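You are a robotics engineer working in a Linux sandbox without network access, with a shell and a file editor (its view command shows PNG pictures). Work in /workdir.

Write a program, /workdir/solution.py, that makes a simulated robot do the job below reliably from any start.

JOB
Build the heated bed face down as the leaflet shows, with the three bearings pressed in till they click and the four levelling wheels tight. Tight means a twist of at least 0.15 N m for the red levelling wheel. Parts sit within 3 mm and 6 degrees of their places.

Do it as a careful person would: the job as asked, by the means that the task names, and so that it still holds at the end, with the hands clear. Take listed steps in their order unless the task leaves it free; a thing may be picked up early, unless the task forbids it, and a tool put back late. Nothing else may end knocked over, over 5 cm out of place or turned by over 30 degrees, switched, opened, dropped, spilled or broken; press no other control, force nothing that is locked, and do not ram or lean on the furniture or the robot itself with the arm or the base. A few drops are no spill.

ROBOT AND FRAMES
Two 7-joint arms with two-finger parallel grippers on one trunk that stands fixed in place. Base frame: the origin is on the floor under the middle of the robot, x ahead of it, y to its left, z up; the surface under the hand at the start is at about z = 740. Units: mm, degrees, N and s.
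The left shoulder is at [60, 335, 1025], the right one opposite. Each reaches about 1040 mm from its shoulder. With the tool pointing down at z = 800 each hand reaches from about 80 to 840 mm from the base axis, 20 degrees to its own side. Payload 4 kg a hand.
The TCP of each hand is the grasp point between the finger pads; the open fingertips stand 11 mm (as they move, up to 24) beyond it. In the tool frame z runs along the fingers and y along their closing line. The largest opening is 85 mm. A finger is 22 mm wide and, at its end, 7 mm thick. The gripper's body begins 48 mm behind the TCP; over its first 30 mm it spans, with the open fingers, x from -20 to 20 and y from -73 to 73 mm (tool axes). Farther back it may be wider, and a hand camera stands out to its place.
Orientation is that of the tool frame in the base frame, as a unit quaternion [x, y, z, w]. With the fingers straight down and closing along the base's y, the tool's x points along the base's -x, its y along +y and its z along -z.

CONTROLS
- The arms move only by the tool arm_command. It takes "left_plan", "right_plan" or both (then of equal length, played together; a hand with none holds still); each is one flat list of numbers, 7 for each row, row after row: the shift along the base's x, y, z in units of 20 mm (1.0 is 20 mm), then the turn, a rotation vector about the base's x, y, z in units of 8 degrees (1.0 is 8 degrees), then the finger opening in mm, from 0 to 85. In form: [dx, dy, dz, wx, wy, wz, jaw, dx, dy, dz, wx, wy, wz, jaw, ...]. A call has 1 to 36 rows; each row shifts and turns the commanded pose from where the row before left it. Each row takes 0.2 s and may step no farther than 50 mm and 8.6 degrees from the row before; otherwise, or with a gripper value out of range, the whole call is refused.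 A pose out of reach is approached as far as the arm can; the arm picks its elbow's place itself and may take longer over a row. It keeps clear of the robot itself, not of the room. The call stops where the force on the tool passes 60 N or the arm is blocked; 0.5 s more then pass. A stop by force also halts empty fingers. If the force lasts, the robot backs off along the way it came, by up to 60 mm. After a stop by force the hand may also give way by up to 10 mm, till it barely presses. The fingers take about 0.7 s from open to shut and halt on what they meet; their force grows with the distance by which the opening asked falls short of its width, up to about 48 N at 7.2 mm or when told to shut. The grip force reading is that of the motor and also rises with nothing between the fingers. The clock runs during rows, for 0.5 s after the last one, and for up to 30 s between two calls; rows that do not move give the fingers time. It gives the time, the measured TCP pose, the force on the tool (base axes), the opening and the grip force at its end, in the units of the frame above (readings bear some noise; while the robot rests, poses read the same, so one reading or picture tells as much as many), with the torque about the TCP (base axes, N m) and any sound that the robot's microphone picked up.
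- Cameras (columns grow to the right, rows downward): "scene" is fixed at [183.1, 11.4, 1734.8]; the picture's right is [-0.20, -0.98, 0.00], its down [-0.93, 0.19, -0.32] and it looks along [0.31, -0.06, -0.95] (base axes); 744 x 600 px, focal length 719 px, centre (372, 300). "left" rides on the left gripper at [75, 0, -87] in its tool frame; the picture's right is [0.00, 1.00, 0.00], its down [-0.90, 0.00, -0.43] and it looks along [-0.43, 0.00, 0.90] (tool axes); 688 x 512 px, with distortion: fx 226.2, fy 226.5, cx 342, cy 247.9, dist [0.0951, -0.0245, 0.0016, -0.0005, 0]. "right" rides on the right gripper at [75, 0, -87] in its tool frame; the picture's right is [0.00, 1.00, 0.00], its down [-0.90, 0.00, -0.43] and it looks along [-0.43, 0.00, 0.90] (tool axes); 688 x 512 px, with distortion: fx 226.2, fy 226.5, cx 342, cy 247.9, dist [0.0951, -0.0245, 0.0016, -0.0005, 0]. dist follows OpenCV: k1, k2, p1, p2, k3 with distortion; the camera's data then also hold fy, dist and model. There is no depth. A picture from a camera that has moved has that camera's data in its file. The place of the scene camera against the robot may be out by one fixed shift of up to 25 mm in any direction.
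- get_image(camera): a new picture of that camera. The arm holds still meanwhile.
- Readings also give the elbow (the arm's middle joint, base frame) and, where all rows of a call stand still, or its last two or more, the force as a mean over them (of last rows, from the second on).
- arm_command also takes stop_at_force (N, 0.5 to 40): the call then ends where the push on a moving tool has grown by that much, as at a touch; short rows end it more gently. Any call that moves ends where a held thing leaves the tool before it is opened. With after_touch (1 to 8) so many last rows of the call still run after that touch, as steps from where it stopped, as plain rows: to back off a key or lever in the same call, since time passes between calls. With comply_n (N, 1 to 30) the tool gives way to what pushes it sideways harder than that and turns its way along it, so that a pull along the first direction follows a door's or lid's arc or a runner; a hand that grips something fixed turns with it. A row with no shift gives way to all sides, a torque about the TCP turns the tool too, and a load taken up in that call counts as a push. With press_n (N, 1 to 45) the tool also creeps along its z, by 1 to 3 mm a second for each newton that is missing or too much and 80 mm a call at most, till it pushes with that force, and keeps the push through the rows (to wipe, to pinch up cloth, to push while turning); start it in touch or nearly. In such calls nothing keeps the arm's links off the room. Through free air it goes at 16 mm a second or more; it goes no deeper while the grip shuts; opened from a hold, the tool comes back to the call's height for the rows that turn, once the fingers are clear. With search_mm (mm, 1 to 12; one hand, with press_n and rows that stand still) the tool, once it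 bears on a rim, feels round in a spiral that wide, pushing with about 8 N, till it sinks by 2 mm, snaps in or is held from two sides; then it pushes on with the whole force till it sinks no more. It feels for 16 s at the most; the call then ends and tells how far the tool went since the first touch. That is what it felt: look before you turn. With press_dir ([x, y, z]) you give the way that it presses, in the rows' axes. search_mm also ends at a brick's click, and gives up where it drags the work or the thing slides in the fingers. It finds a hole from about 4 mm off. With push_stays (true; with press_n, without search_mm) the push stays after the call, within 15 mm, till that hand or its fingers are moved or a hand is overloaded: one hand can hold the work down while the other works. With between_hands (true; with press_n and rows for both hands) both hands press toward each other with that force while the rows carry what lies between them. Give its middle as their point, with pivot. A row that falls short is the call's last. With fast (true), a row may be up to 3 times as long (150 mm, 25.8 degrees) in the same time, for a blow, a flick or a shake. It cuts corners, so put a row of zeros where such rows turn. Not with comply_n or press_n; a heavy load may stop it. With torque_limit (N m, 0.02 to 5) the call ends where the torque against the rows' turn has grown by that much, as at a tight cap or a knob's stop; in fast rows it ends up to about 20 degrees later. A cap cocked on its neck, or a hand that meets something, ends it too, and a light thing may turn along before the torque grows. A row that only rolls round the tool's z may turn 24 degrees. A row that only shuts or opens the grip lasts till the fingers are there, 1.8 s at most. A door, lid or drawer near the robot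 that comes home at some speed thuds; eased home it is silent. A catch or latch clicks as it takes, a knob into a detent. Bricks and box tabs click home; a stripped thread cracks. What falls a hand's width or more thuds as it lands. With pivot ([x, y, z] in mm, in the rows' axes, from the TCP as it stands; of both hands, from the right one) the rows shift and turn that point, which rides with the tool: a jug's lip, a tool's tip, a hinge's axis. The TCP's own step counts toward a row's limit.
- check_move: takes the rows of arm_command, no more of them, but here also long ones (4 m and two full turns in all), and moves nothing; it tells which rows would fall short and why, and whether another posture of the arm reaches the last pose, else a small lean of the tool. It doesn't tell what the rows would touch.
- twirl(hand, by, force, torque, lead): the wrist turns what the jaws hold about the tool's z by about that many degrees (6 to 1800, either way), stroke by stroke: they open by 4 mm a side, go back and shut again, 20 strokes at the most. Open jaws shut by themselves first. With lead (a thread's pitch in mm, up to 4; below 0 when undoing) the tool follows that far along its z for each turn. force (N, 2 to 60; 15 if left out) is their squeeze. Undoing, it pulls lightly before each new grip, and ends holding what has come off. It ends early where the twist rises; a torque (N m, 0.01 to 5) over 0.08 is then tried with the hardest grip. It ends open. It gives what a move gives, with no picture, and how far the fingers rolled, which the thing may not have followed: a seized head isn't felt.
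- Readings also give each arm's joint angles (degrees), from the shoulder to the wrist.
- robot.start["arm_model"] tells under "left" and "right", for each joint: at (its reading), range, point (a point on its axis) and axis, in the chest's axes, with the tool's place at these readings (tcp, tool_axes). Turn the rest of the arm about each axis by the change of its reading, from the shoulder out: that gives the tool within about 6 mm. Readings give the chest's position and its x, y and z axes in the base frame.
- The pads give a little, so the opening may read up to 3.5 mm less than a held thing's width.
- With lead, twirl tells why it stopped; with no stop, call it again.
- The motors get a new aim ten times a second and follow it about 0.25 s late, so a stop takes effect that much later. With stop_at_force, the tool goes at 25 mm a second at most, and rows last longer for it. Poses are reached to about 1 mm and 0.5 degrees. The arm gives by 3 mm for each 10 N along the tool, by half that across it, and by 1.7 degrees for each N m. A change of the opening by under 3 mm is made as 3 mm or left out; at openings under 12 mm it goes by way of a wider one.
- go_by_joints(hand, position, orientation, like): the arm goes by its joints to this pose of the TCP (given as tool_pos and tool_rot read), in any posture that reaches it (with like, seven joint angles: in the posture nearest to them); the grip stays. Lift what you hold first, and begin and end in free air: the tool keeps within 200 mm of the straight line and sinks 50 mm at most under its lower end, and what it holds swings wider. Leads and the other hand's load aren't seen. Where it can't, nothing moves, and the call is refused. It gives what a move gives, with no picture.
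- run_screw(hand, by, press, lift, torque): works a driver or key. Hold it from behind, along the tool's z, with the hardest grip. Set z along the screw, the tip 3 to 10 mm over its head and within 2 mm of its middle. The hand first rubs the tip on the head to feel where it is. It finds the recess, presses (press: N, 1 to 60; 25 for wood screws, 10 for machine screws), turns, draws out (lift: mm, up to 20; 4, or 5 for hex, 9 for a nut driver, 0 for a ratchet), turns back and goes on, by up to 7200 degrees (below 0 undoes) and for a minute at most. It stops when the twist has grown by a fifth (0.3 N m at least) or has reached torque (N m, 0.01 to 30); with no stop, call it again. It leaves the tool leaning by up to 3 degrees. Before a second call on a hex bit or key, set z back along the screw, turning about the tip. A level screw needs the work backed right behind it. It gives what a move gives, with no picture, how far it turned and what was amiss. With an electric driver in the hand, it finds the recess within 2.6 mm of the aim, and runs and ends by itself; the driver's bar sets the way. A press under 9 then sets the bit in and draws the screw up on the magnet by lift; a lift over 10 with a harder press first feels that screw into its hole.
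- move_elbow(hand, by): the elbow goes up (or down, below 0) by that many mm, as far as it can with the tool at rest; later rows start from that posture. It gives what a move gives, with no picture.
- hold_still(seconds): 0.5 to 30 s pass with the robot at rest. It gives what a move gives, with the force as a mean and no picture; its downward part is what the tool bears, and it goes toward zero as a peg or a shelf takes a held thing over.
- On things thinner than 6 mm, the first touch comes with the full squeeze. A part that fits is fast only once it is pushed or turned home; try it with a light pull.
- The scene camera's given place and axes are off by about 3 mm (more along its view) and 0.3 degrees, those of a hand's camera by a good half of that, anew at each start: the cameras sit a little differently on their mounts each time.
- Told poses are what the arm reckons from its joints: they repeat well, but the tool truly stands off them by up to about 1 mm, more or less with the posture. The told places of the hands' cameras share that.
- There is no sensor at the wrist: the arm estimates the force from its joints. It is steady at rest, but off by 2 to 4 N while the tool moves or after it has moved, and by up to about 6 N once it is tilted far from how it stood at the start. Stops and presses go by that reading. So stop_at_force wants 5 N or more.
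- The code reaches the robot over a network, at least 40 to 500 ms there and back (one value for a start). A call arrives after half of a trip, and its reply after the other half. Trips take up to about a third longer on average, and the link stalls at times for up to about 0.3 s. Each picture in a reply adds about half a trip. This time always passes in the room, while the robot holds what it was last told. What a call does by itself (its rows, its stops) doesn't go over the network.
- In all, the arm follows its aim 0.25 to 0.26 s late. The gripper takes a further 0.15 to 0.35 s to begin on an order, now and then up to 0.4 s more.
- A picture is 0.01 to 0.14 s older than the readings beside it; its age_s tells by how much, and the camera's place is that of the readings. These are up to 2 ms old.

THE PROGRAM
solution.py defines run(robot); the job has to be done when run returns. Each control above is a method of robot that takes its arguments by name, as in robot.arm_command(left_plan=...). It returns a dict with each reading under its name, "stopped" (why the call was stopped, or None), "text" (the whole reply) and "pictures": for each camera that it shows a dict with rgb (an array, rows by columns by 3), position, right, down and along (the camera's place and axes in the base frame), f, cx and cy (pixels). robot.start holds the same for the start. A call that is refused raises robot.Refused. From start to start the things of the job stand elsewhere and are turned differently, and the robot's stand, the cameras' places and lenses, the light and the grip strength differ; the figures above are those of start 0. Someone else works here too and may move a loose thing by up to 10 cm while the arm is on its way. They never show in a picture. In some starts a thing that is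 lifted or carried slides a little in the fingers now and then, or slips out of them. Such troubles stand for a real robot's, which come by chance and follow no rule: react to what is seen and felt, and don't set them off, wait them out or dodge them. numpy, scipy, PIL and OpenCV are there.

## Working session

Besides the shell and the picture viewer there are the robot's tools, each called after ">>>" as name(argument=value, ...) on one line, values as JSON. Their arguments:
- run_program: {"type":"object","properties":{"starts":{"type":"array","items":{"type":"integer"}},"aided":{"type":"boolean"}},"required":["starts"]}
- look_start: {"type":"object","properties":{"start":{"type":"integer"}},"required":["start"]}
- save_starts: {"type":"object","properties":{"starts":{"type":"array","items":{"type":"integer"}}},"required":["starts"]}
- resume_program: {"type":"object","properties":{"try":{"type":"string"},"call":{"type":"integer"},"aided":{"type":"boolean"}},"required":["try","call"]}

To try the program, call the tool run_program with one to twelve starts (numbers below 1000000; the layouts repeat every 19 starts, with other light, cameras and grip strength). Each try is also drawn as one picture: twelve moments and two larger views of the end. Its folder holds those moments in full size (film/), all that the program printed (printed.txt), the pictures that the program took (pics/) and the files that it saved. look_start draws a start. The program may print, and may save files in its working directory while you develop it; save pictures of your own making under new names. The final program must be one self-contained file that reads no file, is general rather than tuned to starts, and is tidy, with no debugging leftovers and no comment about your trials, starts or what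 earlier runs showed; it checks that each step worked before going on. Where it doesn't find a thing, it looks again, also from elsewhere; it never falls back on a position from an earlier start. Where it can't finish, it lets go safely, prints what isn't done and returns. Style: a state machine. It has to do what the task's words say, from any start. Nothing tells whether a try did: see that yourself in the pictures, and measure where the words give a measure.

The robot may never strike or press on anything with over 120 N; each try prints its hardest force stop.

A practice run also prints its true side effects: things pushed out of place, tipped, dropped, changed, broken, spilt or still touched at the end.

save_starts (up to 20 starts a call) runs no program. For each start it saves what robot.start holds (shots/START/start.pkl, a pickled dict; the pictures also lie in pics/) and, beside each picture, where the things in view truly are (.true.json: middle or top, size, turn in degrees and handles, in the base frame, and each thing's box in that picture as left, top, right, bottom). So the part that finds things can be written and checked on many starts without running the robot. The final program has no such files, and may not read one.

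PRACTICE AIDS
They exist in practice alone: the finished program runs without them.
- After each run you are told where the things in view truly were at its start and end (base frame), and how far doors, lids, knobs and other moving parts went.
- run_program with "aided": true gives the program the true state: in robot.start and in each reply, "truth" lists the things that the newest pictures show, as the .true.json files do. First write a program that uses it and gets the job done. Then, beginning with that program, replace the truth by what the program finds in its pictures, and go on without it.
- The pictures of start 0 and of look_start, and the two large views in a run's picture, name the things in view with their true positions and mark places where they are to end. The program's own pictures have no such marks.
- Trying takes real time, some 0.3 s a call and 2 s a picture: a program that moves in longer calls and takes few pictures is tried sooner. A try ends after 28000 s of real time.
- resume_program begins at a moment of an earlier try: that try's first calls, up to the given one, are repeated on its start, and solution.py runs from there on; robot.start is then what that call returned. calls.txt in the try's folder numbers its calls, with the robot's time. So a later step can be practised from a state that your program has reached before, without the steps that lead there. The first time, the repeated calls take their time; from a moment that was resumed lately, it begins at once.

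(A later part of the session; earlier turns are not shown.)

```bash
cd /workdir/dev; ls; wc -l p*.py x_log.py lib.py; cat mk.sh; cat p0_head.py p1_geo.py p2_parts.py
```

```text
lay.py
lib.py
mk.sh
old
p0_head.py
p1_geo.py
p2_parts.py
p3_see.py
p4_arm.py
p5_bench.py
p6_plan.py
p7_hands.py
p8_job.py
t2.py
t3.py
t4.py
tr.py
x_log.py
   12 p0_head.py
  135 p1_geo.py
  117 p2_parts.py
  386 p3_see.py
  133 p4_arm.py
  181 p5_bench.py
  129 p6_plan.py
  327 p7_hands.py
  146 p8_job.py
   58 x_log.py
   67 lib.py
 1691 total
#!/bin/bash
# mk.sh [extra files]: debug build.  mk.sh final: clean build.
cd /workdir/dev
if [ "$1" = final ]; then cat p[0-9]_*.py | grep -v 'dbg(' > ../solution.py
else cat p[0-9]_*.py x_log.py "$@" > ../solution.py; fi
python3 -m py_compile ../solution.py; python3 -m pyflakes ../solution.py 2>/dev/null; date
"""Builds the heated bed of the leaflet: cork pads, cable bracket, spacers, carriage, bearings, wheels.

Lengths are in mm, angles in degrees, places in the robot's base frame.
"""
import functools
import itertools

import cv2
import numpy as np
from scipy import fft, ndimage
from scipy.optimize import least_squares
from scipy.spatial.transform import Rotation


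# ---------------------------------------------------------------- geometry

UP = np.array([0.0, 0.0, 1.0])
TOOL_DOWN = np.diag([-1.0, 1.0, -1.0])
CAMERA_AT = np.array([75.0, 0.0, -87.7])
CAMERA_AXES = Rotation.from_euler("y", 25.5, degrees=True).as_matrix()[[1, 0, 2]] * [[1], [-1], [1]]


def turn(vector):
    return Rotation.from_rotvec(np.array(vector, float), degrees=True).as_matrix()


def turn_vector(matrix):
    return Rotation.from_matrix(matrix).as_rotvec(degrees=True)


def spin(yaw):
    return turn([0.0, 0.0, yaw])


def heading(yaw):
    return np.array([np.cos(np.radians(yaw)), np.sin(np.radians(yaw)), 0.0])


def bearing_of(vector):
    return float(np.degrees(np.arctan2(vector[1], vector[0])))


def wrap(angle, period=360.0):
    return (angle + period / 2) % period - period / 2


def unit(vectors):
    return vectors / np.maximum(np.linalg.norm(vectors, axis=-1, keepdims=True), 1e-9)


def apart(a, b):
    """Distance in the bench's plane."""
    return float(np.hypot(a[0] - b[0], a[1] - b[1]))


def at_height(point, z):
    return np.array([point[0], point[1], z], float)


class Pose:
    """A place and an orientation; calling it carries points from its own frame into the outer one."""

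    def __init__(self, p, R=None):
        self.p = np.array(p, float)
        self.R = np.eye(3) if R is None else R

    def __call__(self, points):
        return np.asarray(points, float) @ self.R.T + self.p

    def __mul__(self, other):
        return Pose(self(other.p), self.R @ other.R)

    def inverse(self):
        return Pose(-self.p @ self.R, self.R.T)

    def moved(self, shift=(0, 0, 0), by=(0, 0, 0)):
        return Pose(self.p + shift, turn(by) @ self.R)

    @property
    def yaw(self):
        return bearing_of(self.R[:, 0])

    @property
    def tilt(self):
        return float(np.degrees(np.arccos(np.clip(self.R[2, 2], -1, 1))))


def box(x0, x1, y0, y1, z0, z1):
    return np.array(list(itertools.product((x0, x1), (y0, y1), (z0, z1))), float)


def circle(radius, z, x=0.0, y=0.0, n=36):
    a = np.arange(n) * 2 * np.pi / n
    return np.c_[x + radius * np.cos(a), y + radius * np.sin(a), np.full(n, float(z))]


def cylinder(radius, z0, z1, x=0.0, y=0.0, n=36):
    return np.vstack([circle(radius, z0, x, y, n), circle(radius, z1, x, y, n)])


def stroke(a, b, step=2.5):
    """Edge samples (place, direction) from a to b; seen from above, the brighter side is on the left."""
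    a, b = np.array(a, float), np.array(b, float)
    n = max(2, int(np.linalg.norm(b - a) / step))
    return np.c_[a + np.outer((np.arange(n) + 0.5) / n, b - a), np.tile(unit(b - a), (n, 1))]


def frame_edges(x0, x1, y0, y1, z, inset=2.0, sides="SENW"):
    """Edge samples of a rectangle that is brighter inside."""
    lines = {"S": ((x0 + inset, y0, z), (x1 - inset, y0, z)), "E": ((x1, y0 + inset, z), (x1, y1 - inset, z)),
             "N": ((x1 - inset, y1, z), (x0 + inset, y1, z)), "W": ((x0, y1 - inset, z), (x0, y0 + inset, z))}
    return np.vstack([stroke(*lines[side]) for side in sides])


def ring_edges(radius, z, x=0.0, y=0.0, n=24):
    """Edge samples of a circle that is brighter inside."""
    points = circle(radius, z, x, y, n)
    return np.c_[points, np.cross(UP, unit(points - [x, y, z]))]


def darker(edges):
    return edges * [1, 1, 1, -1, -1, -1]


def finger_reach(opening):
    """How far the fingertips stand beyond the TCP: they swing forward on their links as they shut."""
    return float(np.sqrt(57.5 ** 2 - (opening / 2 - 5.6) ** 2)) - 33.6


def gripper_solids(opening):
    """Convex pieces of the gripper in the tool frame."""
    tip, half = finger_reach(opening), opening / 2
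    solids = [box(-18, 18, -38, 38, -80, -50)]
    for side in (1, -1):
        pad = box(-11, 11, half, half + 7, tip - 38, tip)
        back = np.vstack([box(-8, 8, half + 6, half + 13, tip - 7, tip - 7), box(-8, 8, half + 6, half + 15, tip - 38, tip - 38)])
        heel = np.vstack([box(-14, 14, half + 3, half + 26, tip - 36, tip - 36), box(-19, 19, half - 2, half + 32, tip - 52, tip - 44)])
        links = np.vstack([box(-19, 19, half - 2, half + 32, tip - 52, tip - 44), box(-19, 19, 3, 72, -80, -75)])
        solids += [piece * [1, side, 1] for piece in (pad, back, heel, links)]
    return solids


@functools.lru_cache(maxsize=None)
def gripper_points(opening):
    """Points all over the gripper and its camera, in the tool frame."""
    solids = gripper_solids(opening) + [box(20, 100, -25, 25, -125, -68)]
    return np.vstack([a + np.outer([0, 0.25, 0.5, 0.75, 1], b - a) for solid in solids for a, b in itertools.combinations(solid, 2)])


# ---------------------------------------------------------------- the parts

class Grip:
    """Where a part is taken: its width there, the fingertips' place, and the tool's yaws in the part's frame."""

    def __init__(self, width, tip, turns=(90, -90), spare=14.0):
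        self.width, self.tip, self.turns, self.opening = width, np.array(tip, float), turns, width + spare


class Shape:
    """A kind of part, in its own frame, with the origin at its underside.

    solids: its convex pieces of one colour; others: the rest of it; marks: edges between light and dark on
    its upper faces; period: the turn after which it looks the same; rough: how ragged its outline is; gaps:
    how many pixels may lie between its patches of colour; clue: a light and a dark spot that tell its ends apart.
    """

    def __init__(self, name, count, colour, solids, grip=None, marks=None, others=(), period=360.0, rough=0.0, gaps=1,
                 clue=None):
        self.name, self.count, self.colour, self.solids, self.grip = name, count, colour, solids, grip
        self.marks = np.zeros((0, 6)) if marks is None else marks
        self.bodies = solids + list(others)
        self.period, self.rough, self.gaps, self.clue = period, rough, gaps, clue
        self.low, self.high = np.vstack(solids).min(0), np.vstack(solids).max(0)
        self.height = self.high[2]
        self.radius = float(np.linalg.norm(np.vstack(self.bodies)[:, :2], axis=1).max())

    def middle(self, pose):
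        return pose((self.low + self.high) / 2)

    def turns(self):
        """The turns about its upright axis that leave it as it was."""
        return np.arange(0, 360, self.period or 15.0)


BENCH = 740.0
BENCH_AREA = np.array([[315.0, -540.0], [920.0, 540.0]])
PLATE_TOP = 3.0
SCREW_TOP = 38.0
SCREWS = [np.array([x, y, 0.0]) for x, y in ((-62, 62), (62, 62), (62, -62), (-62, -62))]
HOLDERS = [np.array([x, y, 0.0]) for x, y in ((-23, 26), (23, 26), (0, -26))]


def on_bench(point):
    return bool(np.all((point[:2] > BENCH_AREA[0]) & (point[:2] < BENCH_AREA[1])))


def plate_marks():
    marks = [darker(frame_edges(-72.8, 72.8, -72.8, 72.8, 3.1, inset=5))]
    marks += [frame_edges(x - 1.05, x + 1.05, -34, 34, 5.6, sides="EW") for x in (-53.5, -6.5, 6.5, 53.5)]
    marks += [frame_edges(x - 14, x + 14, y - 1.05, y + 1.05, 5.6, sides="NS") for x in (-30, 30) for y in (-50.5, 50.5)]
    return np.vstack(marks)


def carriage_solids():
    solids = [box(-14, 14, -6, 6, 3, 22)]
    for x, y, _ in HOLDERS:
        solids += [box(x - 15, x + 15, y - 10.5, y + 10.5, 3, 8), box(x - 11, x + 11, y - 10.5, y + 10.5, 3, 16)]
    return solids


def carriage_marks():
    eye = ring_edges(9.8, 3, 62, 62, 28)
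    corner = np.vstack([stroke((42, 1, 3), (42, 26, 3)), stroke((43, 28.7, 3), (61.3, 51, 3)), eye[eye[:, 0] + eye[:, 1] > 116],
                        stroke((51.2, 60.7, 3), (29, 41, 3)), darker(ring_edges(3.3, 3, 62, 62, 16))])
    half = np.vstack([corner, darker(corner * [-1, 1, 1, -1, 1, 1])])
    return np.vstack([half, half * [-1, -1, 1, -1, -1, 1]])


def carriage_frame():
    arms = [np.vstack([cylinder(9.8, 0, 3, x, y, 12), cylinder(9.5, 0, 3, x * 0.55, y * 0.52, 12)]) for x, y, _ in SCREWS]
    return [box(-42, 42, -41, 41, 0, 3)] + arms


ALL_ROUND = tuple(range(0, 360, 15))
PLATE = Shape("plate", 1, None, [box(-75, 75, -75, 75, 0, PLATE_TOP)], marks=plate_marks(),
              others=[cylinder(2.5, 0, SCREW_TOP, x, y, 8) for x, y, _ in SCREWS], clue=[(-66, 37, 3), (66, -37, 3)])
PAD = Shape("cork pad", 2, "cork", [box(-21, 21, -48, 48, 0, 10)], Grip(42, (0, 0, 3.5)), period=180.0, gaps=2)
BRACKET = Shape("cable bracket", 1, "blue",
                [box(-10, 10, -10, 14, 3, 7), box(-10, 10, 14, 42, 0, 7), box(-10, -6, 14, 42, 0, 17), box(6, 10, 14, 42, 0, 17)],
                Grip(20, (0, 26, 5)), darker(ring_edges(2.9, 7, n=16)), clue=[(0, 8, 7), (0, 0, 7)])
LONG_SPACER = Shape("long spacer", 3, "orange", [cylinder(7.9, 0, 18)], Grip(16, (0, 0, 6), ALL_ROUND),
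                    darker(ring_edges(3.1, 18)), period=0.0)
SHORT_SPACER = Shape("short spacer", 1, "grey", [cylinder(7.9, 0, 14)], Grip(16, (0, 0, 4), ALL_ROUND),
                     darker(ring_edges(3.1, 14)), period=0.0)
CARRIAGE = Shape("carriage", 1, "green", carriage_solids(), Grip(28, (0, 0, 6)), carriage_marks(), carriage_frame(), gaps=12)
WHEEL = Shape("levelling wheel", 4, "red", [cylinder(20.5, 3, 15, n=60), cylinder(7, 0, 15)], Grip(42, (0, 0, 4), ALL_ROUND),
              darker(ring_edges(2.9, 15, n=16)), period=0.0, rough=0.7)
BEARING = Shape("bearing", 3, "pale", [cylinder(7.5, -12, 12, n=24)[:, [2, 0, 1]] + 7.5 * UP], Grip(24, (0, 0, 5.7), spare=10),
                period=180.0)
TRAY = Shape("bearing tray", 1, "pale", [box(-73, 73, -20, 20, 0, 9)], marks=frame_edges(-73, 73, -20, 20, 9), period=180.0)

LOOSE_SHAPES = (TRAY, CARRIAGE, PAD, BRACKET, LONG_SPACER, SHORT_SPACER, WHEEL)
TRAY_POCKETS = [Pose([x, 0, 4.5]) for x in (-50, 0, 50)]
WHEEL_SEATED = 24.0


class Seat:
    """Where a part belongs on the plate, and how far above that it first meets what it goes on or into."""

    def __init__(self, shape, place, rise):
        self.shape, self.place, self.rise = shape, Pose(place), rise


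def on_screw(shape, screw, z, underside=0.0):
    return Seat(shape, screw + z * UP, SCREW_TOP - z - underside)


PAD_SEATS = [Seat(PAD, (x, 0, PLATE_TOP), 2.6) for x in (-30, 30)]
BRACKET_SEAT = on_screw(BRACKET, SCREWS[0], 0.0, underside=3.0)
SPACER_SEATS = [on_screw(LONG_SPACER, screw, PLATE_TOP) for screw in SCREWS[1:]] + [on_screw(SHORT_SPACER, SCREWS[0], 7.0)]
CARRIAGE_SEAT = Seat(CARRIAGE, (0, 0, 21.0), SCREW_TOP - 21.0)
BEARING_SEATS = [Seat(BEARING, holder + 27.0 * UP, 7.0) for holder in HOLDERS]
WHEEL_SEATS = [on_screw(WHEEL, screw, WHEEL_SEATED + 3.0) for screw in SCREWS]
SEATS = PAD_SEATS + [BRACKET_SEAT] + SPACER_SEATS + [CARRIAGE_SEAT] + BEARING_SEATS + WHEEL_SEATS
```

```bash
cd /workdir/dev; cat p3_see.py
```

```text
# ---------------------------------------------------------------- pictures

MAT_CHROMA = np.array([-0.19, -0.08])
# Hue, its tolerance, and the least and greatest saturation, in the plane of log(red/green), log(blue/green).
COLOURS = {"red": (-4, 20, 0.65, 9), "orange": (-42, 19, 0.58, 9), "cork": (-54, 22, 0.24, 0.85),
           "blue": (122, 28, 0.33, 9), "green": (-146, 22, 0.38, 9), "grey": (118, 48, 0.035, 0.36),
           "mat": (-157, 38, 0.08, 0.45), "wood": (-55, 45, 0.035, 0.26)}


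def chroma_of(rgb):
    logs = np.log(rgb + 6.0)
    return logs[..., [0, 2]] - logs[..., 1:2]


def white_balance(rgb):
    """Channel gains that give the cutting mat its known colour."""
    patch = cv2.blur(rgb[20:rgb.shape[0] // 2].astype(np.float32), (5, 5)).reshape(-1, 3)
    chroma = chroma_of(patch[(patch[:, 1] > 60) & (patch[:, 1] < 245)])
    mat = chroma[(np.abs(chroma - [-0.3, -0.11]) < [0.2, 0.22]).all(1)]
    if len(mat) < 2000:
        return np.ones(3)
    red, blue = np.exp(MAT_CHROMA - np.median(mat, 0))
    return np.array([red, 1.0, blue])


def ramp(values, start, end):
    return np.clip((values - start) / (end - start), 0, 1)


def filled(point_sets, shape):
    """Mask of the convex hulls of sets of points (column, row)."""
    mask = np.zeros(shape, np.uint8)
    for points in point_sets:
        cv2.fillConvexPoly(mask, np.round(cv2.convexHull(points.astype(np.float32)) * 8).astype(np.int32), 1, shift=3)
    return mask > 0


def grown(mask, by):
    return cv2.dilate(mask.view(np.uint8), cv2.getStructuringElement(cv2.MORPH_ELLIPSE, (2 * by + 1, 2 * by + 1))) > 0


def shrunk(mask, by):
    return ~grown(~mask, by)


def centroid(mask):
    return np.array([columns.mean(), rows.mean()]) if len(rows) else np.zeros(2)


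class View:
    """A picture of a hand camera, with the pose of the tool and the corrected pose of the camera."""

    def __init__(self, picture, opening, mount, gains):
        self.opening = opening
        self.focal = np.array([picture["f"], picture.get("fy", picture["f"])], float)
        self.centre = np.array([picture["cx"], picture["cy"]], float)
        self.dist = np.array(picture.get("dist", np.zeros(5)), float)
        self.rgb = cv2.GaussianBlur(picture["rgb"].astype(np.float32) * np.float32(gains), (0, 0), 0.6)
        self.size = self.rgb.shape[1::-1]
        axes = np.array([picture["right"], picture["down"], picture["along"]], float)
        R = Rotation.from_matrix(axes.T @ CAMERA_AXES).as_matrix()
        self.tool = Pose(np.asarray(picture["position"], float) - R @ CAMERA_AT, R)
        self.set_mount(mount)
        self.hidden = self.cover([self.tool(s) for s in gripper_solids(opening)], 1)
        self.layers = {}

    def set_mount(self, mount):
        self.camera = self.tool * Pose(CAMERA_AT + mount[:3], turn(mount[3:]) @ CAMERA_AXES.T)

    def project(self, points):
        local = (np.asarray(points, float) - self.camera.p) @ self.camera.R
        flat = local[..., :2] / np.maximum(local[..., 2:], 1.0)
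        length = np.maximum(np.linalg.norm(flat, axis=-1, keepdims=True), 1.9)
        return self.centre + self.focal * self.distort(flat * 1.9 / length) * np.minimum(length / 1.9, 5.0)

    def distort(self, flat):
        k1, k2, p1, p2, k3 = self.dist
        x, y = flat[..., 0], flat[..., 1]
        r2 = x * x + y * y
        scale = 1 + r2 * (k1 + r2 * (k2 + r2 * k3))
        return np.stack([x * scale + 2 * p1 * x * y + p2 * (r2 + 2 * x * x),
                         y * scale + p1 * (r2 + 2 * y * y) + 2 * p2 * x * y], -1)

    def ground(self, pixels, z):
        """The points at height z that the pixels show."""
        target = (np.asarray(pixels, float) - self.centre) / self.focal
        flat = target
        for _ in range(12):
            flat = flat + 0.8 * (target - self.distort(flat))
        rays = np.concatenate([flat, np.ones_like(flat[..., :1])], -1) @ self.camera.R.T
        return self.camera.p + rays * (z - self.camera.p[2]) / np.minimum(rays[..., 2:], -1e-3)

    def inside(self, pixels, margin=3):
        return np.all((pixels >= margin) & (pixels <= np.array(self.size) - 1 - margin), axis=-1)

    def cover(self, solids, grow=0):
        """Mask of the pixels that the convex solids fill."""
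        return grown(filled([self.project(solid) for solid in solids], self.size[::-1]), grow)

    @staticmethod
    def sample(layer, pixels):
        pixels = pixels.astype(np.float32)
        grid = pixels if pixels.ndim == 3 else pixels[None]
        if grid.size == 0:
            return np.zeros(pixels.shape[:-1] + layer.shape[2:], np.float32)
        values = cv2.remap(layer, grid[..., 0], grid[..., 1], cv2.INTER_LINEAR, borderMode=cv2.BORDER_REPLICATE)
        return values if pixels.ndim == 3 else values[0]

    def open_to(self, pixels, hidden=None):
        hidden = self.hidden if hidden is None else self.hidden | hidden
        return self.inside(pixels) & (self.sample(hidden.view(np.uint8), pixels) == 0)

    def layer(self, name):
        """Brightness, or how much each pixel has the named colour (0 to 1)."""
        if name not in self.layers:
            if name == "light":
                self.layers[name] = self.rgb.mean(2)
            elif name == "chroma":
                a, b = np.moveaxis(chroma_of(cv2.GaussianBlur(self.rgb, (0, 0), 0.6)), -1, 0)
                self.layers[name] = np.degrees(np.arctan2(b, a)), np.hypot(a, b)
            elif name == "pale":
                self.layers[name] = (1 - self.layer("mat")) * ramp(self.layer("chroma")[1], 0.24, 0.14)
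            else:
                hue, saturation = self.layer("chroma")
                wanted, tolerance, least, most = COLOURS[name]
                self.layers[name] = (ramp(np.abs(wrap(hue - wanted)), 1.25 * tolerance, 0.75 * tolerance)
                                     * ramp(saturation, 0.75 * least, 1.25 * least)
                                     * ramp(saturation, 1.15 * most, 0.85 * most)).astype(np.float32)
        return self.layers[name]


def carried(pose, edges):
    return np.c_[pose(edges[:, :3]), edges[:, 3:] @ pose.R.T]


def find_edges(view, edges, reach, colour=None, hidden=None):
    """Looks across each edge sample for its step in the picture: to the brighter side, or into the colour.

    Gives which samples are in sight, which were found, and for all their pixels and normals.
    """
    pixels = view.project(edges[:, :3])
    if len(edges) == 0:
        return np.zeros(0, bool), np.zeros(0, bool), pixels, pixels
    along = unit(view.project(edges[:, :3] + 0.3 * edges[:, 3:]) - pixels)
    normals = np.c_[along[:, 1], -along[:, 0]]
    steps = np.arange(-reach - 1, reach + 1.01, 0.5)
    across = pixels[:, None] + steps[:, None] * normals[:, None]
    half = 0.6 * normals[:, None]
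    change = view.sample(view.rgb, across + half) - view.sample(view.rgb, across - half)
    if colour is None:
        slopes, weights = change.mean(2), 1.0
    else:
        layer = view.layer(colour)
        slopes = np.linalg.norm(change, axis=2) / 1.5
        weights = ramp(view.sample(layer, across + 3 * half) - view.sample(layer, across - 3 * half), 0.15, 0.8)[:, 1:-1]
    slopes = ndimage.convolve1d(slopes, [0.25, 0.5, 0.25], axis=1, mode="nearest")
    peaks = (slopes[:, 1:-1] >= slopes[:, :-2]) & (slopes[:, 1:-1] > slopes[:, 2:])
    merit = np.where(peaks, slopes[:, 1:-1], 0) * weights * np.exp(-0.5 * (steps[1:-1] / reach) ** 2)
    best, rows = merit.argmax(1) + 1, np.arange(len(edges))
    before, peak, after = slopes[rows, best - 1], slopes[rows, best], slopes[rows, best + 1]
    offsets = steps[best] + np.clip(0.25 * (before - after) / np.minimum(before - 2 * peak + after, -1e-6), -0.5, 0.5)
    seen = view.open_to(pixels + normals, hidden) & view.open_to(pixels - normals, hidden)
    return seen, seen & (merit.max(1, initial=0) > 2.5), pixels + offsets[:, None] * normals, normals


def outline(view, shape, pose):
    """Edge samples, in the part's frame, along its outline as this view shows it."""
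    if not shape.colour:
        return np.zeros((0, 6))
    corners = [view.project(pose(solid)) for solid in shape.solids]
    hulls = [cv2.convexHull(c.astype(np.float32), clockwise=True, returnPoints=False)[:, 0] for c in corners]
    samples = []
    for k, (solid, pixels, hull) in enumerate(zip(shape.solids, corners, hulls)):
        ring = np.r_[hull, hull[:1]]
        run = np.r_[0, np.cumsum(np.linalg.norm(np.diff(pixels[ring], axis=0), axis=1))]
        marks = np.arange(0.5, run[-1], max(1.5, run[-1] / 160))
        side = np.searchsorted(run, marks) - 1
        part = ((marks - run[side]) / (run[side + 1] - run[side]))[:, None]
        a, b = solid[ring[side]], solid[ring[side + 1]]
        edges = np.c_[a + (b - a) * part, unit(b - a)]
        spots = view.project(pose(edges[:, :3]))
        along = unit(pixels[ring[side + 1]] - pixels[ring[side]])
        beyond = spots + np.c_[-along[:, 1], along[:, 0]]
        keep = np.ones(len(edges), bool)
        for j, (other, other_hull) in enumerate(zip(corners, hulls)):
            if j != k:
                polygon = other[other_hull]
                sides, offsets = np.roll(polygon, -1, 0) - polygon, beyond[:, None] - polygon
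                keep &= (sides[:, 0] * offsets[..., 1] - sides[:, 1] * offsets[..., 0] > 0).any(1)
        samples.append(edges[keep])
    return np.vstack(samples)


class Sighting:
    """A part's pose as fitted to a picture; support is the share of its visible edges that agree with it."""

    def __init__(self, view, pose, support, count, spread):
        self.pose, self.support, self.count, self.spread = pose, support, count, spread
        self.distance = float(np.linalg.norm(pose.p - view.camera.p))
        self.merit = support


ON_BENCH = (20, 20, 0.01, 0.01, 0.01, 30)


def fit(view, shape, pose, freedom=ON_BENCH, reaches=(5, 3, 2, 1.5), hidden=None, frame=None):
    """Fits a part's edges to the picture. freedom tells how far it may shift and turn along the frame's axes.

    Blur makes bright things look a little larger, so each kind of edge may also swell as a whole.
    """
    axes = np.eye(3) if frame is None else frame
    centre = pose([0, 0, shape.height / 2])
    stiffness = np.diag(1 / np.r_[freedom, 0.4, 0.4] ** 2)
    if shape.period == 0 and frame is None:
        stiffness[5, 5] = 1e4

    def posed(x):
        R = turn(axes @ x[3:6])
        return Pose(centre + axes @ x[:3] + R @ (pose.p - centre), R @ pose.R)

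    slack = shape.rough * view.focal[0] / np.linalg.norm(centre - view.camera.p)
    x, normal = np.zeros(8), stiffness
    for reach in reaches:
        now = posed(x)
        groups = [(shape.marks, None), (outline(view, shape, now), shape.colour)]
        results = [find_edges(view, carried(now, edges), reach + slack, colour, hidden) for edges, colour in groups]
        seen, found, pixels, normals = (np.concatenate(parts) for parts in zip(*results))
        points = np.vstack([edges[:, :3] for edges, _ in groups])[found]
        kinds = np.repeat([6, 7], [len(edges) for edges, _ in groups])[found]

        def misses(y):
            return ((view.project(posed(y)(points)) - pixels[found]) * normals[found]).sum(1) + y[kinds]

        for scale in (reach / 2, reach / 3, reach / 4):
            miss = misses(x)
            slope = np.stack([(misses(x + 0.02 * step) - miss) / 0.02 for step in np.eye(8)], 1)
            weighted = slope.T / (1 + (miss / (scale + 2 * slack)) ** 2) / 0.8 ** 2
            normal = weighted @ slope + stiffness
            x = x - np.linalg.solve(normal, weighted @ miss + stiffness @ x)
    count = int((np.abs(misses(x)) < 0.8 + slack).sum())
    return Sighting(view, posed(x), count / max(int(seen.sum()), 1), count, np.sqrt(np.diag(np.linalg.inv(normal))))


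def colour_match(view, shape, pose, hidden):
    """How well the part's colour fills its outline and stops there (0 to 1), and how much of it is in sight."""
    corners = [view.project(pose(solid)) for solid in shape.solids]
    low = np.floor(np.vstack(corners).min(0)).astype(int) - 8
    size = np.ceil(np.vstack(corners).max(0)).astype(int) + 8 - low
    if size.max() > 600:
        return 0.0, 0.0
    pixels = np.stack(np.meshgrid(np.arange(size[0]), np.arange(size[1])), -1) + low
    colour, seen = view.sample(view.layer(shape.colour), pixels), view.open_to(pixels, hidden)
    body = filled([c - low for c in corners], size[::-1])
    core, halo = shrunk(body, 1) & seen, grown(body, 5) & ~grown(body, 2) & seen
    if core.sum() < 10 or halo.sum() < 10:
        return 0.0, 0.0
    return float(colour[core].mean() - colour[halo].mean()), float(seen[body].mean())


def guess_by_colour(view, shape, rests, hidden):
    """Poses that explain the blobs of the part's colour; rests are the ways that it may lie, at the origin."""
    blobs = (view.layer(shape.colour) > 0.5) & ~view.hidden & ~hidden
    count, labels, boxes, centres = cv2.connectedComponentsWithStats(shrunk(grown(blobs, shape.gaps), shape.gaps).view(np.uint8))
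    guesses = []
    for k in range(1, count):
        if boxes[k, 4] < 25 or not on_bench(view.ground(centres[k], BENCH + shape.height / 2)):
            continue
        low = np.maximum(boxes[k, :2] - boxes[k, 2:4].max() // 2, 0)
        high = boxes[k, :2] + boxes[k, 2:4] + boxes[k, 2:4].max() // 2
        window = np.s_[low[1]:high[1], low[0]:high[0]]
        blob, free = (labels[window] == k) & blobs[window], ~view.hidden[window] & ~hidden[window]
        middle, trials = centroid(blob), []
        for rest in rests:
            inner = rest(np.vstack(shape.solids).mean(0))
            pose = rest.moved(view.ground(middle + low, inner[2]) - inner)
            body = filled([view.project(pose(solid)) - low for solid in shape.solids], blob.shape) & free
            if 0.3 < blob.sum() / max(body.sum(), 1) < 2.2:
                pose = pose.moved(view.ground(middle + low, inner[2]) - view.ground(centroid(body) + low, inner[2]))
                body = filled([view.project(pose(solid)) - low for solid in shape.solids], blob.shape) & free
                trials.append(((body & blob).sum() / (body | blob).sum(), pose))
        trials.sort(key=lambda trial: -trial[0])
        guesses += [pose for overlap, pose in trials[:4] if overlap > 0.4]
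    return guesses


def guess_by_marks(view, shape, near, radius, yaws, hidden, z):
    """The poses, with the origin at height z, at which the part's marks best match a top view of the bench."""
    step = 2.0
    n = fft.next_fast_len(int(2 * (radius + np.linalg.norm(shape.marks[:, :2], axis=1).max()) / step) + 4)
    x, y = np.meshgrid((np.arange(n) - n / 2) * step + near[0], (np.arange(n) - n / 2) * step + near[1])
    pixels = view.project(np.stack([x, y, np.full_like(x, z + shape.marks[:, 2].mean())], -1))
    down, across = np.gradient(cv2.GaussianBlur(np.log(view.sample(view.layer("light"), pixels) + 10), (0, 0), 0.7))
    slopes = (across + 1j * down) / np.sqrt(across ** 2 + down ** 2 + 0.05 ** 2) * view.open_to(pixels, hidden)
    spectrum, allowed = fft.fft2(slopes.astype(np.complex64)), np.maximum(abs(x - near[0]), abs(y - near[1])) <= radius
    trials = []
    for yaw in yaws:
        edges = carried(Pose([0, 0, 0], spin(yaw)), shape.marks)
        cells = np.round(edges[:, :2] / step).astype(int) % n
        kernel = np.zeros((n, n), np.complex64)
        np.add.at(kernel, (cells[:, 1], cells[:, 0]), -edges[:, 4] + 1j * edges[:, 3])
        scores = fft.ifft2(spectrum * fft.fft2(kernel).conj()).real * allowed
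        best = scores.argmax()
        trials.append((scores.flat[best], Pose([x.flat[best], y.flat[best], z], spin(yaw))))
    trials.sort(key=lambda trial: -trial[0])
    return [pose for _, pose in trials[:4]]


def share_in_sight(view, shape, pose, hidden=None):
    corners = pose(np.vstack(shape.solids))
    return float(view.open_to(view.project(np.vstack([corners, (corners + corners.mean(0)) / 2])), hidden).mean())


def judged(view, shape, guess, hidden, freedom=ON_BENCH):
    """Fits a guess, and weighs it by its edges, its colour and the spots that tell its ends apart."""
    sighting = fit(view, shape, guess, freedom, (6, 4, 2.5, 1.5), hidden)
    if shape.colour:
        match, shown = colour_match(view, shape, sighting.pose, hidden)
        sighting.merit *= ramp(match, 0.2, 0.7) * ramp(shown, 0.45, 0.8)
    else:
        sighting.merit *= ramp(sighting.count / len(shape.marks), 0.1, 0.4)
    if shape.clue:
        spots = view.project(sighting.pose(shape.clue))
        light, dark = view.sample(view.layer("light"), spots) + 5
        sighting.merit *= ramp(light / dark, 1.0, 1.4) if view.open_to(spots, hidden).all() else 0.6
    return sighting


def search(view, shape, hidden, near, radius, rests=None):
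    """Sightings of the shape within a radius of a place, the best first, one for each spot."""
    guesses = []
    if shape in (PLATE, CARRIAGE, TRAY):
        guesses += guess_by_marks(view, shape, near, min(radius, 400), np.arange(0, 180, 3.0), hidden, BENCH)
        guesses += [pose.moved(by=180 * UP) for pose in guesses if shape.period > 180]
    if shape.colour:
        rests = rests or [Pose([0, 0, BENCH], spin(yaw)) for yaw in np.arange(0, max(shape.period, 1), 7.5)]
        guesses += guess_by_colour(view, shape, rests, hidden)
    kept = []
    for sighting in sorted((judged(view, shape, guess, hidden) for guess in guesses if apart(guess.p, near) < 1.5 * radius),
                           key=lambda sighting: -sighting.merit):
        if sighting.merit > 0.35 and all(apart(shape.middle(sighting.pose), shape.middle(other.pose)) > 14 for other in kept):
            kept.append(sighting)
    return kept


def vote(views, shape, near, radius, masks):
    """Poses of the shape that the views agree on, the surest first, each as the nearest camera saw it."""
    found = [search(view, shape, mask, near, radius) for view, mask in zip(views, masks)]
    ranked = []
    for sighting in sorted(itertools.chain(*found), key=lambda sighting: sighting.distance / sighting.merit):
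        middle = shape.middle(sighting.pose)
        if all(apart(middle, shape.middle(pose)) > 22 for _, pose in ranked):
            score = 0.0
            for view, mask, others in zip(views, masks, found):
                merits = [other.merit for other in others if apart(middle, shape.middle(other.pose)) < 22]
                plain = share_in_sight(view, shape, sighting.pose, mask) > 0.95 and np.linalg.norm(middle - view.camera.p) < 450
                score += max(merits, default=-0.4 * plain)
            ranked.append((score, sighting.pose))
    return [pose for score, pose in sorted(ranked, key=lambda entry: -entry[0]) if score > 0.3]


def calibrate(views, plate):
    """Finds how the camera sits on its mount from several pictures of the bare plate; gives that and the plate's pose."""
    def plate_in(x, k):
        return Pose(plate.p + [x[6], x[7], 0] + x[10 + 3 * k:13 + 3 * k], spin(x[8]) @ plate.R)

    def misses(x, finds):
        errors = [x / spreads]
        for k, (view, (_, found, pixels, normals)) in enumerate(zip(views, finds)):
            view.set_mount(x[:6])
            offsets = view.project(plate_in(x, k)(PLATE.marks[found, :3])) - pixels[found]
            miss = (offsets * normals[found]).sum(1) + x[9]
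            errors.append(miss / np.sqrt(1 + np.abs(miss) / 0.4) / 0.6)
        return np.concatenate(errors)

    spreads = np.r_[[1.7] * 3, [0.4] * 3, 10, 10, 10, 0.4, [0.25] * 3 * len(views)]
    x = np.zeros(len(spreads))
    for reach in (7, 4, 2.5, 1.5):
        for view in views:
            view.set_mount(x[:6])
        finds = [find_edges(view, carried(plate_in(x, k), PLATE.marks), reach) for k, view in enumerate(views)]
        x = least_squares(misses, x, args=(finds,), x_scale=spreads, max_nfev=12).x
    support = sum(found.sum() for _, found, _, _ in finds) / max(sum(seen.sum() for seen, _, _, _ in finds), 1)
    return x[:6], Pose(plate.p + [x[6], x[7], 0], spin(x[8]) @ plate.R), support
```

```bash
cd /workdir/dev; cat p4_arm.py p5_bench.py
```

```text
# ---------------------------------------------------------------- arms

WRIST_BACK = 309.5
ARM_SPAN = 722.0
ROLL_RANGE = (0.0, 335.0)
CRUISE = BENCH + 82.0


class Stance:
    """A tool pose as a place, an unwrapped yaw and a lean (a turn about a level axis)."""

    def __init__(self, p, yaw, lean=(0.0, 0.0, 0.0)):
        self.p, self.yaw, self.lean = np.array(p, float), float(yaw), np.array(lean, float)

    @property
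    def pose(self):
        return Pose(self.p, turn(self.lean) @ spin(self.yaw) @ TOOL_DOWN)

    def shifted(self, shift):
        return Stance(self.p + shift, self.yaw, self.lean)

    def at(self, z):
        return Stance(at_height(self.p, z), self.yaw, self.lean)

    def toward(self, other, part):
        return Stance(self.p + (other.p - self.p) * part, self.yaw + (other.yaw - self.yaw) * part,
                      self.lean + (other.lean - self.lean) * part)

    @staticmethod
    def of(pose, near_yaw):
        axis = -pose.R[:, 2]
        lean = unit(np.cross(UP, axis)) * np.degrees(np.arccos(np.clip(axis[2], -1, 1)))
        yaw = bearing_of((turn(-lean) @ pose.R @ TOOL_DOWN)[:, 0])
        return Stance(pose.p, near_yaw + wrap(yaw - near_yaw), lean)


class Arm:
    """One arm: keeps the commanded pose, plays paths and takes pictures."""

    def __init__(self, robot, name):
        self.robot, self.name = robot, name
        self.side = 1 if name == "left" else -1
        self.shoulder = np.array(robot.start["chest position"], float) + [60.0, 335.0 * self.side, 0.0]
        self.mount = np.zeros(6)
        self.gains = None
        self.load, self.parked = None, False
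        self.bias, self.looks = np.zeros(3), 0
        self.jaw = 85.0
        self.read(robot.start)
        self.aim = self.measured

    def read(self, reply):
        self.reply = reply
        self.width = float(reply[self.name + "_grip_width"])
        self.force = np.array(reply[self.name + "_force"], float)
        self.reading = np.array(reply[self.name + "_tool_pos"], float)
        pose = Pose(self.reading + self.bias, Rotation.from_quat(reply[self.name + "_tool_rot"]).as_matrix())
        forearm = bearing_of(pose([0, 0, -WRIST_BACK]) - reply[self.name + "_elbow"])
        self.measured = Stance.of(pose, forearm + self.side * (180 - reply[self.name + "_joint angles"][6]))

    @property
    def pose(self):
        return self.measured.pose

    def spare_reach(self, p, lean=(0.0, 0.0, 0.0)):
        """How much farther the arm could stretch with the tool over that place, high enough to travel."""
        return ARM_SPAN - np.linalg.norm(at_height(p, max(p[2], CRUISE)) + turn(lean) @ UP * WRIST_BACK - self.shoulder)

    def yaw_range(self, p):
        """The least and the greatest yaw that the wrist can take at that place."""
        out = bearing_of(np.asarray(p) - self.shoulder)
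        return sorted(out + self.side * roll for roll in ROLL_RANGE)

    def stance_for(self, pose):
        """The tool pose as a stance whose yaw is as near to the wrist's range as whole turns can bring it."""
        return Stance.of(pose, np.mean(self.yaw_range(pose.p)))

    def can_take(self, stance):
        low, high = self.yaw_range(stance.p)
        return self.spare_reach(stance.p, stance.lean) > 5 and low + 5 <= stance.yaw <= high - 5

    def send(self, rows, goal, **options):
        reply = self.robot.arm_command(**{self.name + "_plan": [float(x) for row in rows for x in row]}, **options)
        self.read(reply)
        miss = self.measured.p - goal.p
        if reply["stopped"] or "press_n" in options or np.linalg.norm(miss) > 4.0:
            self.aim = self.measured
        else:
            self.aim = goal if options else goal.toward(self.measured, 0.2)
        return reply

    def move(self, *goals, jaw=None, step=45.0, rest=0, **options):
        """Goes through the stances in straight lines; tells whether the path was played to its end."""
        if jaw is not None:
            self.jaw = float(np.clip(jaw, 0, 85))
        path = [self.aim]
        for goal in goals:
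            start = path[-1]
            swing = np.hypot(goal.yaw - start.yaw, np.linalg.norm(goal.lean - start.lean))
            n = int(max(1, np.ceil(np.linalg.norm(goal.p - start.p) / step), np.ceil(swing / 8.0)))
            path += [start.toward(goal, (k + 1) / n) for k in range(n)]
        path += [path[-1]] * rest
        rows = [np.r_[(b.p - a.p) / 20, turn_vector(b.pose.R @ a.pose.R.T) / 8, self.jaw] for a, b in zip(path, path[1:])]
        for first in range(0, len(rows), 36):
            last = min(first + 36, len(rows))
            if self.send(rows[first:last], path[last], **options)["stopped"]:
                return False
        return np.linalg.norm(self.measured.p - path[-1].p) < 8.0

    def roll(self, by, step=24.0, **options):
        """Turns the upright tool on the spot; tells how far it went."""
        before = self.measured.yaw
        n = int(np.ceil(abs(by) / step))
        self.send([[0, 0, 0, 0, 0, by / n / 8, self.jaw]] * n, Stance(self.aim.p, self.aim.yaw + by), **options)
        return self.measured.yaw - before

    def grip(self, jaw):
        self.jaw = float(np.clip(jaw, 0, 85))
        self.send([[0] * 6 + [self.jaw]], self.aim)
        return self.width

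    def look(self):
        picture = self.robot.get_image(camera=self.name)["pictures"][self.name]
        if self.gains is None:
            self.gains = white_balance(picture["rgb"])
        view = View(picture, self.width, self.mount, self.gains)
        self.looks += 1
        change = (view.tool.p - self.reading - self.bias) / min(self.looks, 12)
        self.bias = self.bias + change
        self.aim, self.measured = self.aim.shifted(change), self.measured.shifted(change)
        return view


# ---------------------------------------------------------------- what lies where

CELL = 2.0
CHART_CORNER = np.array([180.0, -660.0])
CHART_SHAPE = (660, 420)
HUB = np.array([540.0, 0.0, BENCH])
HUB_RADIUS = 170.0


class Setback(Exception):
    """A step did not work out; it may be tried again after another look."""


def cells_of(points):
    return (np.asarray(points)[..., :2] - CHART_CORNER) / CELL


def cell_index(points):
    cells = np.clip(np.round(cells_of(points)).astype(int), 0, np.array(CHART_SHAPE[::-1]) - 1)
    return cells[..., 1], cells[..., 0]


def footprints(solids):
    return filled([cells_of(solid) for solid in solids], CHART_SHAPE)


def distance_from(mask):
    return np.minimum(cv2.distanceTransform((~mask).view(np.uint8), cv2.DIST_L2, 3), 1000) * CELL


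def outline_of(points):
    return cv2.convexHull(np.asarray(points)[:, :2].astype(np.float32))


class Relief:
    """For each place and height over the bench: how far it is, sideways, from anything that stands as high."""

    def __init__(self, solids):
        heights = np.zeros(CHART_SHAPE)
        for solid in sorted(solids, key=lambda solid: solid[:, 2].max()):
            heights[footprints([solid])] = solid[:, 2].max() - BENCH
        self.gaps = np.stack([distance_from(heights > level) for level in np.arange(0, 64, 2.0)])

    def clearance(self, points):
        levels = np.clip((points[:, 2] - BENCH - 0.5) // 2, 0, len(self.gaps) - 1).astype(int)
        return float(self.gaps[(levels, *cell_index(points))].min())


class Thing:
    """One part. Its place is in the frame of its base (a hand, the plate, the tray), or else in the robot's."""

    def __init__(self, shape, place, base=None):
        self.shape, self.place, self.base = shape, place, base
        self.seen_in = None

    @property
    def pose(self):
        return self.base.pose * self.place if self.base else self.place

    def bodies(self):
        return [self.pose(body) for body in self.shape.bodies]

    def rest_on(self, base, pose):
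        self.base, self.place = base, base.pose.inverse() * pose if base else pose


def plate_zone(pose, margin):
    """The room that the plate and its bracket take up."""
    edge = 75 + margin
    return [pose(box(-edge, edge, -edge, edge, 0, 0)), pose(box(-82 - margin, -42 + margin, 70, 100 + margin, 0, 0))]


class Bench:
    """What is known about the things on the bench."""

    def __init__(self):
        self.plate, self.things, self.fitted = None, [], {}
        self.mat = np.zeros(CHART_SHAPE, bool)
        self.off_mat = np.zeros(CHART_SHAPE, np.float32)

    def loose(self, shape=None):
        return [thing for thing in self.things
                if shape in (None, thing.shape) and thing not in self.fitted.values() and not isinstance(thing.base, Arm)]

    def open_seats(self, seats):
        return [seat for seat in seats if seat not in self.fitted]

    def relief(self, without=None):
        things = [thing for thing in self.things + [self.plate] if thing is not without and not isinstance(thing.base, Arm)]
        return Relief([body for thing in things for body in thing.bodies()])

    def masked(self, view, things):
        """The pixels that these things, and whatever the hands hold, fill in the picture."""
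        things = list(things) + [thing for thing in self.things if isinstance(thing.base, Arm)]
        return view.cover([body for thing in things for body in thing.bodies()], 2)

    def built(self):
        return [self.plate, *self.fitted.values()]

    def chart_mat(self, views):
        """Marks where the pictures show the cutting mat: nothing tall stands there."""
        grid = np.stack(np.meshgrid(np.arange(CHART_SHAPE[1]), np.arange(CHART_SHAPE[0])), -1) * CELL + CHART_CORNER
        grid = np.dstack([grid, np.full(CHART_SHAPE, BENCH)])
        for view in views:
            pixels = view.project(grid)
            near = np.linalg.norm(grid - view.camera.p, axis=2) < 480
            self.mat |= (view.sample(view.layer("mat"), pixels) > 0.5) & view.open_to(pixels) & near
        under = grown(footprints([body for thing in self.things + [self.plate] for body in thing.bodies()]), 6)
        self.mat = grown(shrunk(self.mat | under, 3), 3)
        self.off_mat = distance_from(grown(shrunk(self.mat, 35), 35))

    def take_stock(self, views):
        """Finds the plate and all loose parts in the pictures; gives the names of what is missing."""
        if self.fitted:
            missing = [] if any(self.see_plate(view) for view in views) else [PLATE.name]
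        else:
            poses = vote(views, PLATE, HUB + [80, 0, 0], 320, [view.hidden for view in views])
            if not poses:
                return [PLATE.name]
            missing, self.plate = [], Thing(PLATE, poses[0])
        masks = [self.masked(view, self.built()) for view in views]
        for shape in LOOSE_SHAPES:
            things = self.loose(shape)
            wanted = shape.count - sum(thing.shape is shape and thing not in things for thing in self.things)
            poses = vote(views, shape, HUB + [80, 0, 0], 480, masks)[:wanted] if wanted else []
            missing += [shape.name] * (wanted - len(poses))
            for pose in poses:
                if things:
                    thing = min(things, key=lambda thing: apart(thing.pose.p, pose.p))
                    things.remove(thing)
                    thing.rest_on(None, like(pose, thing.pose, shape))
                else:
                    self.things.append(Thing(shape, pose))
                    if shape is TRAY:
                        self.things += [Thing(BEARING, pocket, self.things[-1]) for pocket in TRAY_POCKETS]
        self.chart_mat(views)
        return missing

    def observe(self, view):
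        """Brings the loose things near the camera up to date; one may have been moved since it was last seen."""
        hidden = self.masked(view, self.built())
        strays = []
        for thing in self.loose():
            if thing.base is None and apart(thing.pose.p, view.camera.p) < 240:
                sighting = judged(view, thing.shape, thing.pose, hidden)
                if sighting.merit > 0.45:
                    thing.place, thing.seen_in = sighting.pose, view
                else:
                    strays.append(thing)
        for thing in strays:
            others = [other for other in self.loose(thing.shape) if other is not thing]
            for sighting in search(view, thing.shape, hidden, thing.pose.p, 130):
                if sighting.merit > 0.45 and all(apart(sighting.pose.p, other.pose.p) > 14 for other in others):
                    dbg('  stray', thing.shape.name, thing.pose.p, '->', sighting.pose.p, sighting.merit)
                    thing.place, thing.seen_in = like(sighting.pose, thing.pose, thing.shape), view
                    break

    def see_plate(self, view, hidden=None):
        """Follows the plate from where it last lay; gives its pose as this picture shows it, or None."""
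        before = self.plate.pose
        hidden = view.hidden if hidden is None else hidden
        for wide in (False, True):
            yaws = before.yaw + np.arange(-60, 61, 3.0)
            for guess in guess_by_marks(view, PLATE, before.p, 130, yaws, hidden | self.masked(view, []), BENCH) if wide else [before]:
                self.plate.place = guess
                for reaches in ((6, 4, 2.5), (2.5, 1.5)):
                    mask = hidden | self.masked(view, self.fitted.values())
                    sighting = fit(view, PLATE, self.plate.pose, (6, 6, 1.0, 0.05, 0.05, 5), reaches, mask)
                    self.plate.place = Pose(at_height(sighting.pose.p, BENCH), spin(sighting.pose.yaw))
                dbg('  plate', sighting.pose.p, 'moved', sighting.pose.p - before.p, 'yaw %.2f %.2f' % (sighting.pose.yaw, sighting.pose.yaw - before.yaw), 'sup %.2f' % sighting.support, sighting.count, sighting.spread[[0, 1, 2, 5]])
                if sighting.support > 0.65 and sighting.count > 40 and sighting.spread[:2].max() < 0.6:
                    return sighting.pose
        self.plate.place = before
        return None


def like(pose, earlier, shape):
    """Of the poses that look the same, the one turned least from an earlier one."""
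    return min((pose * Pose([0, 0, 0], spin(angle)) for angle in shape.turns()), key=lambda p: abs(wrap(p.yaw - earlier.yaw)))
```

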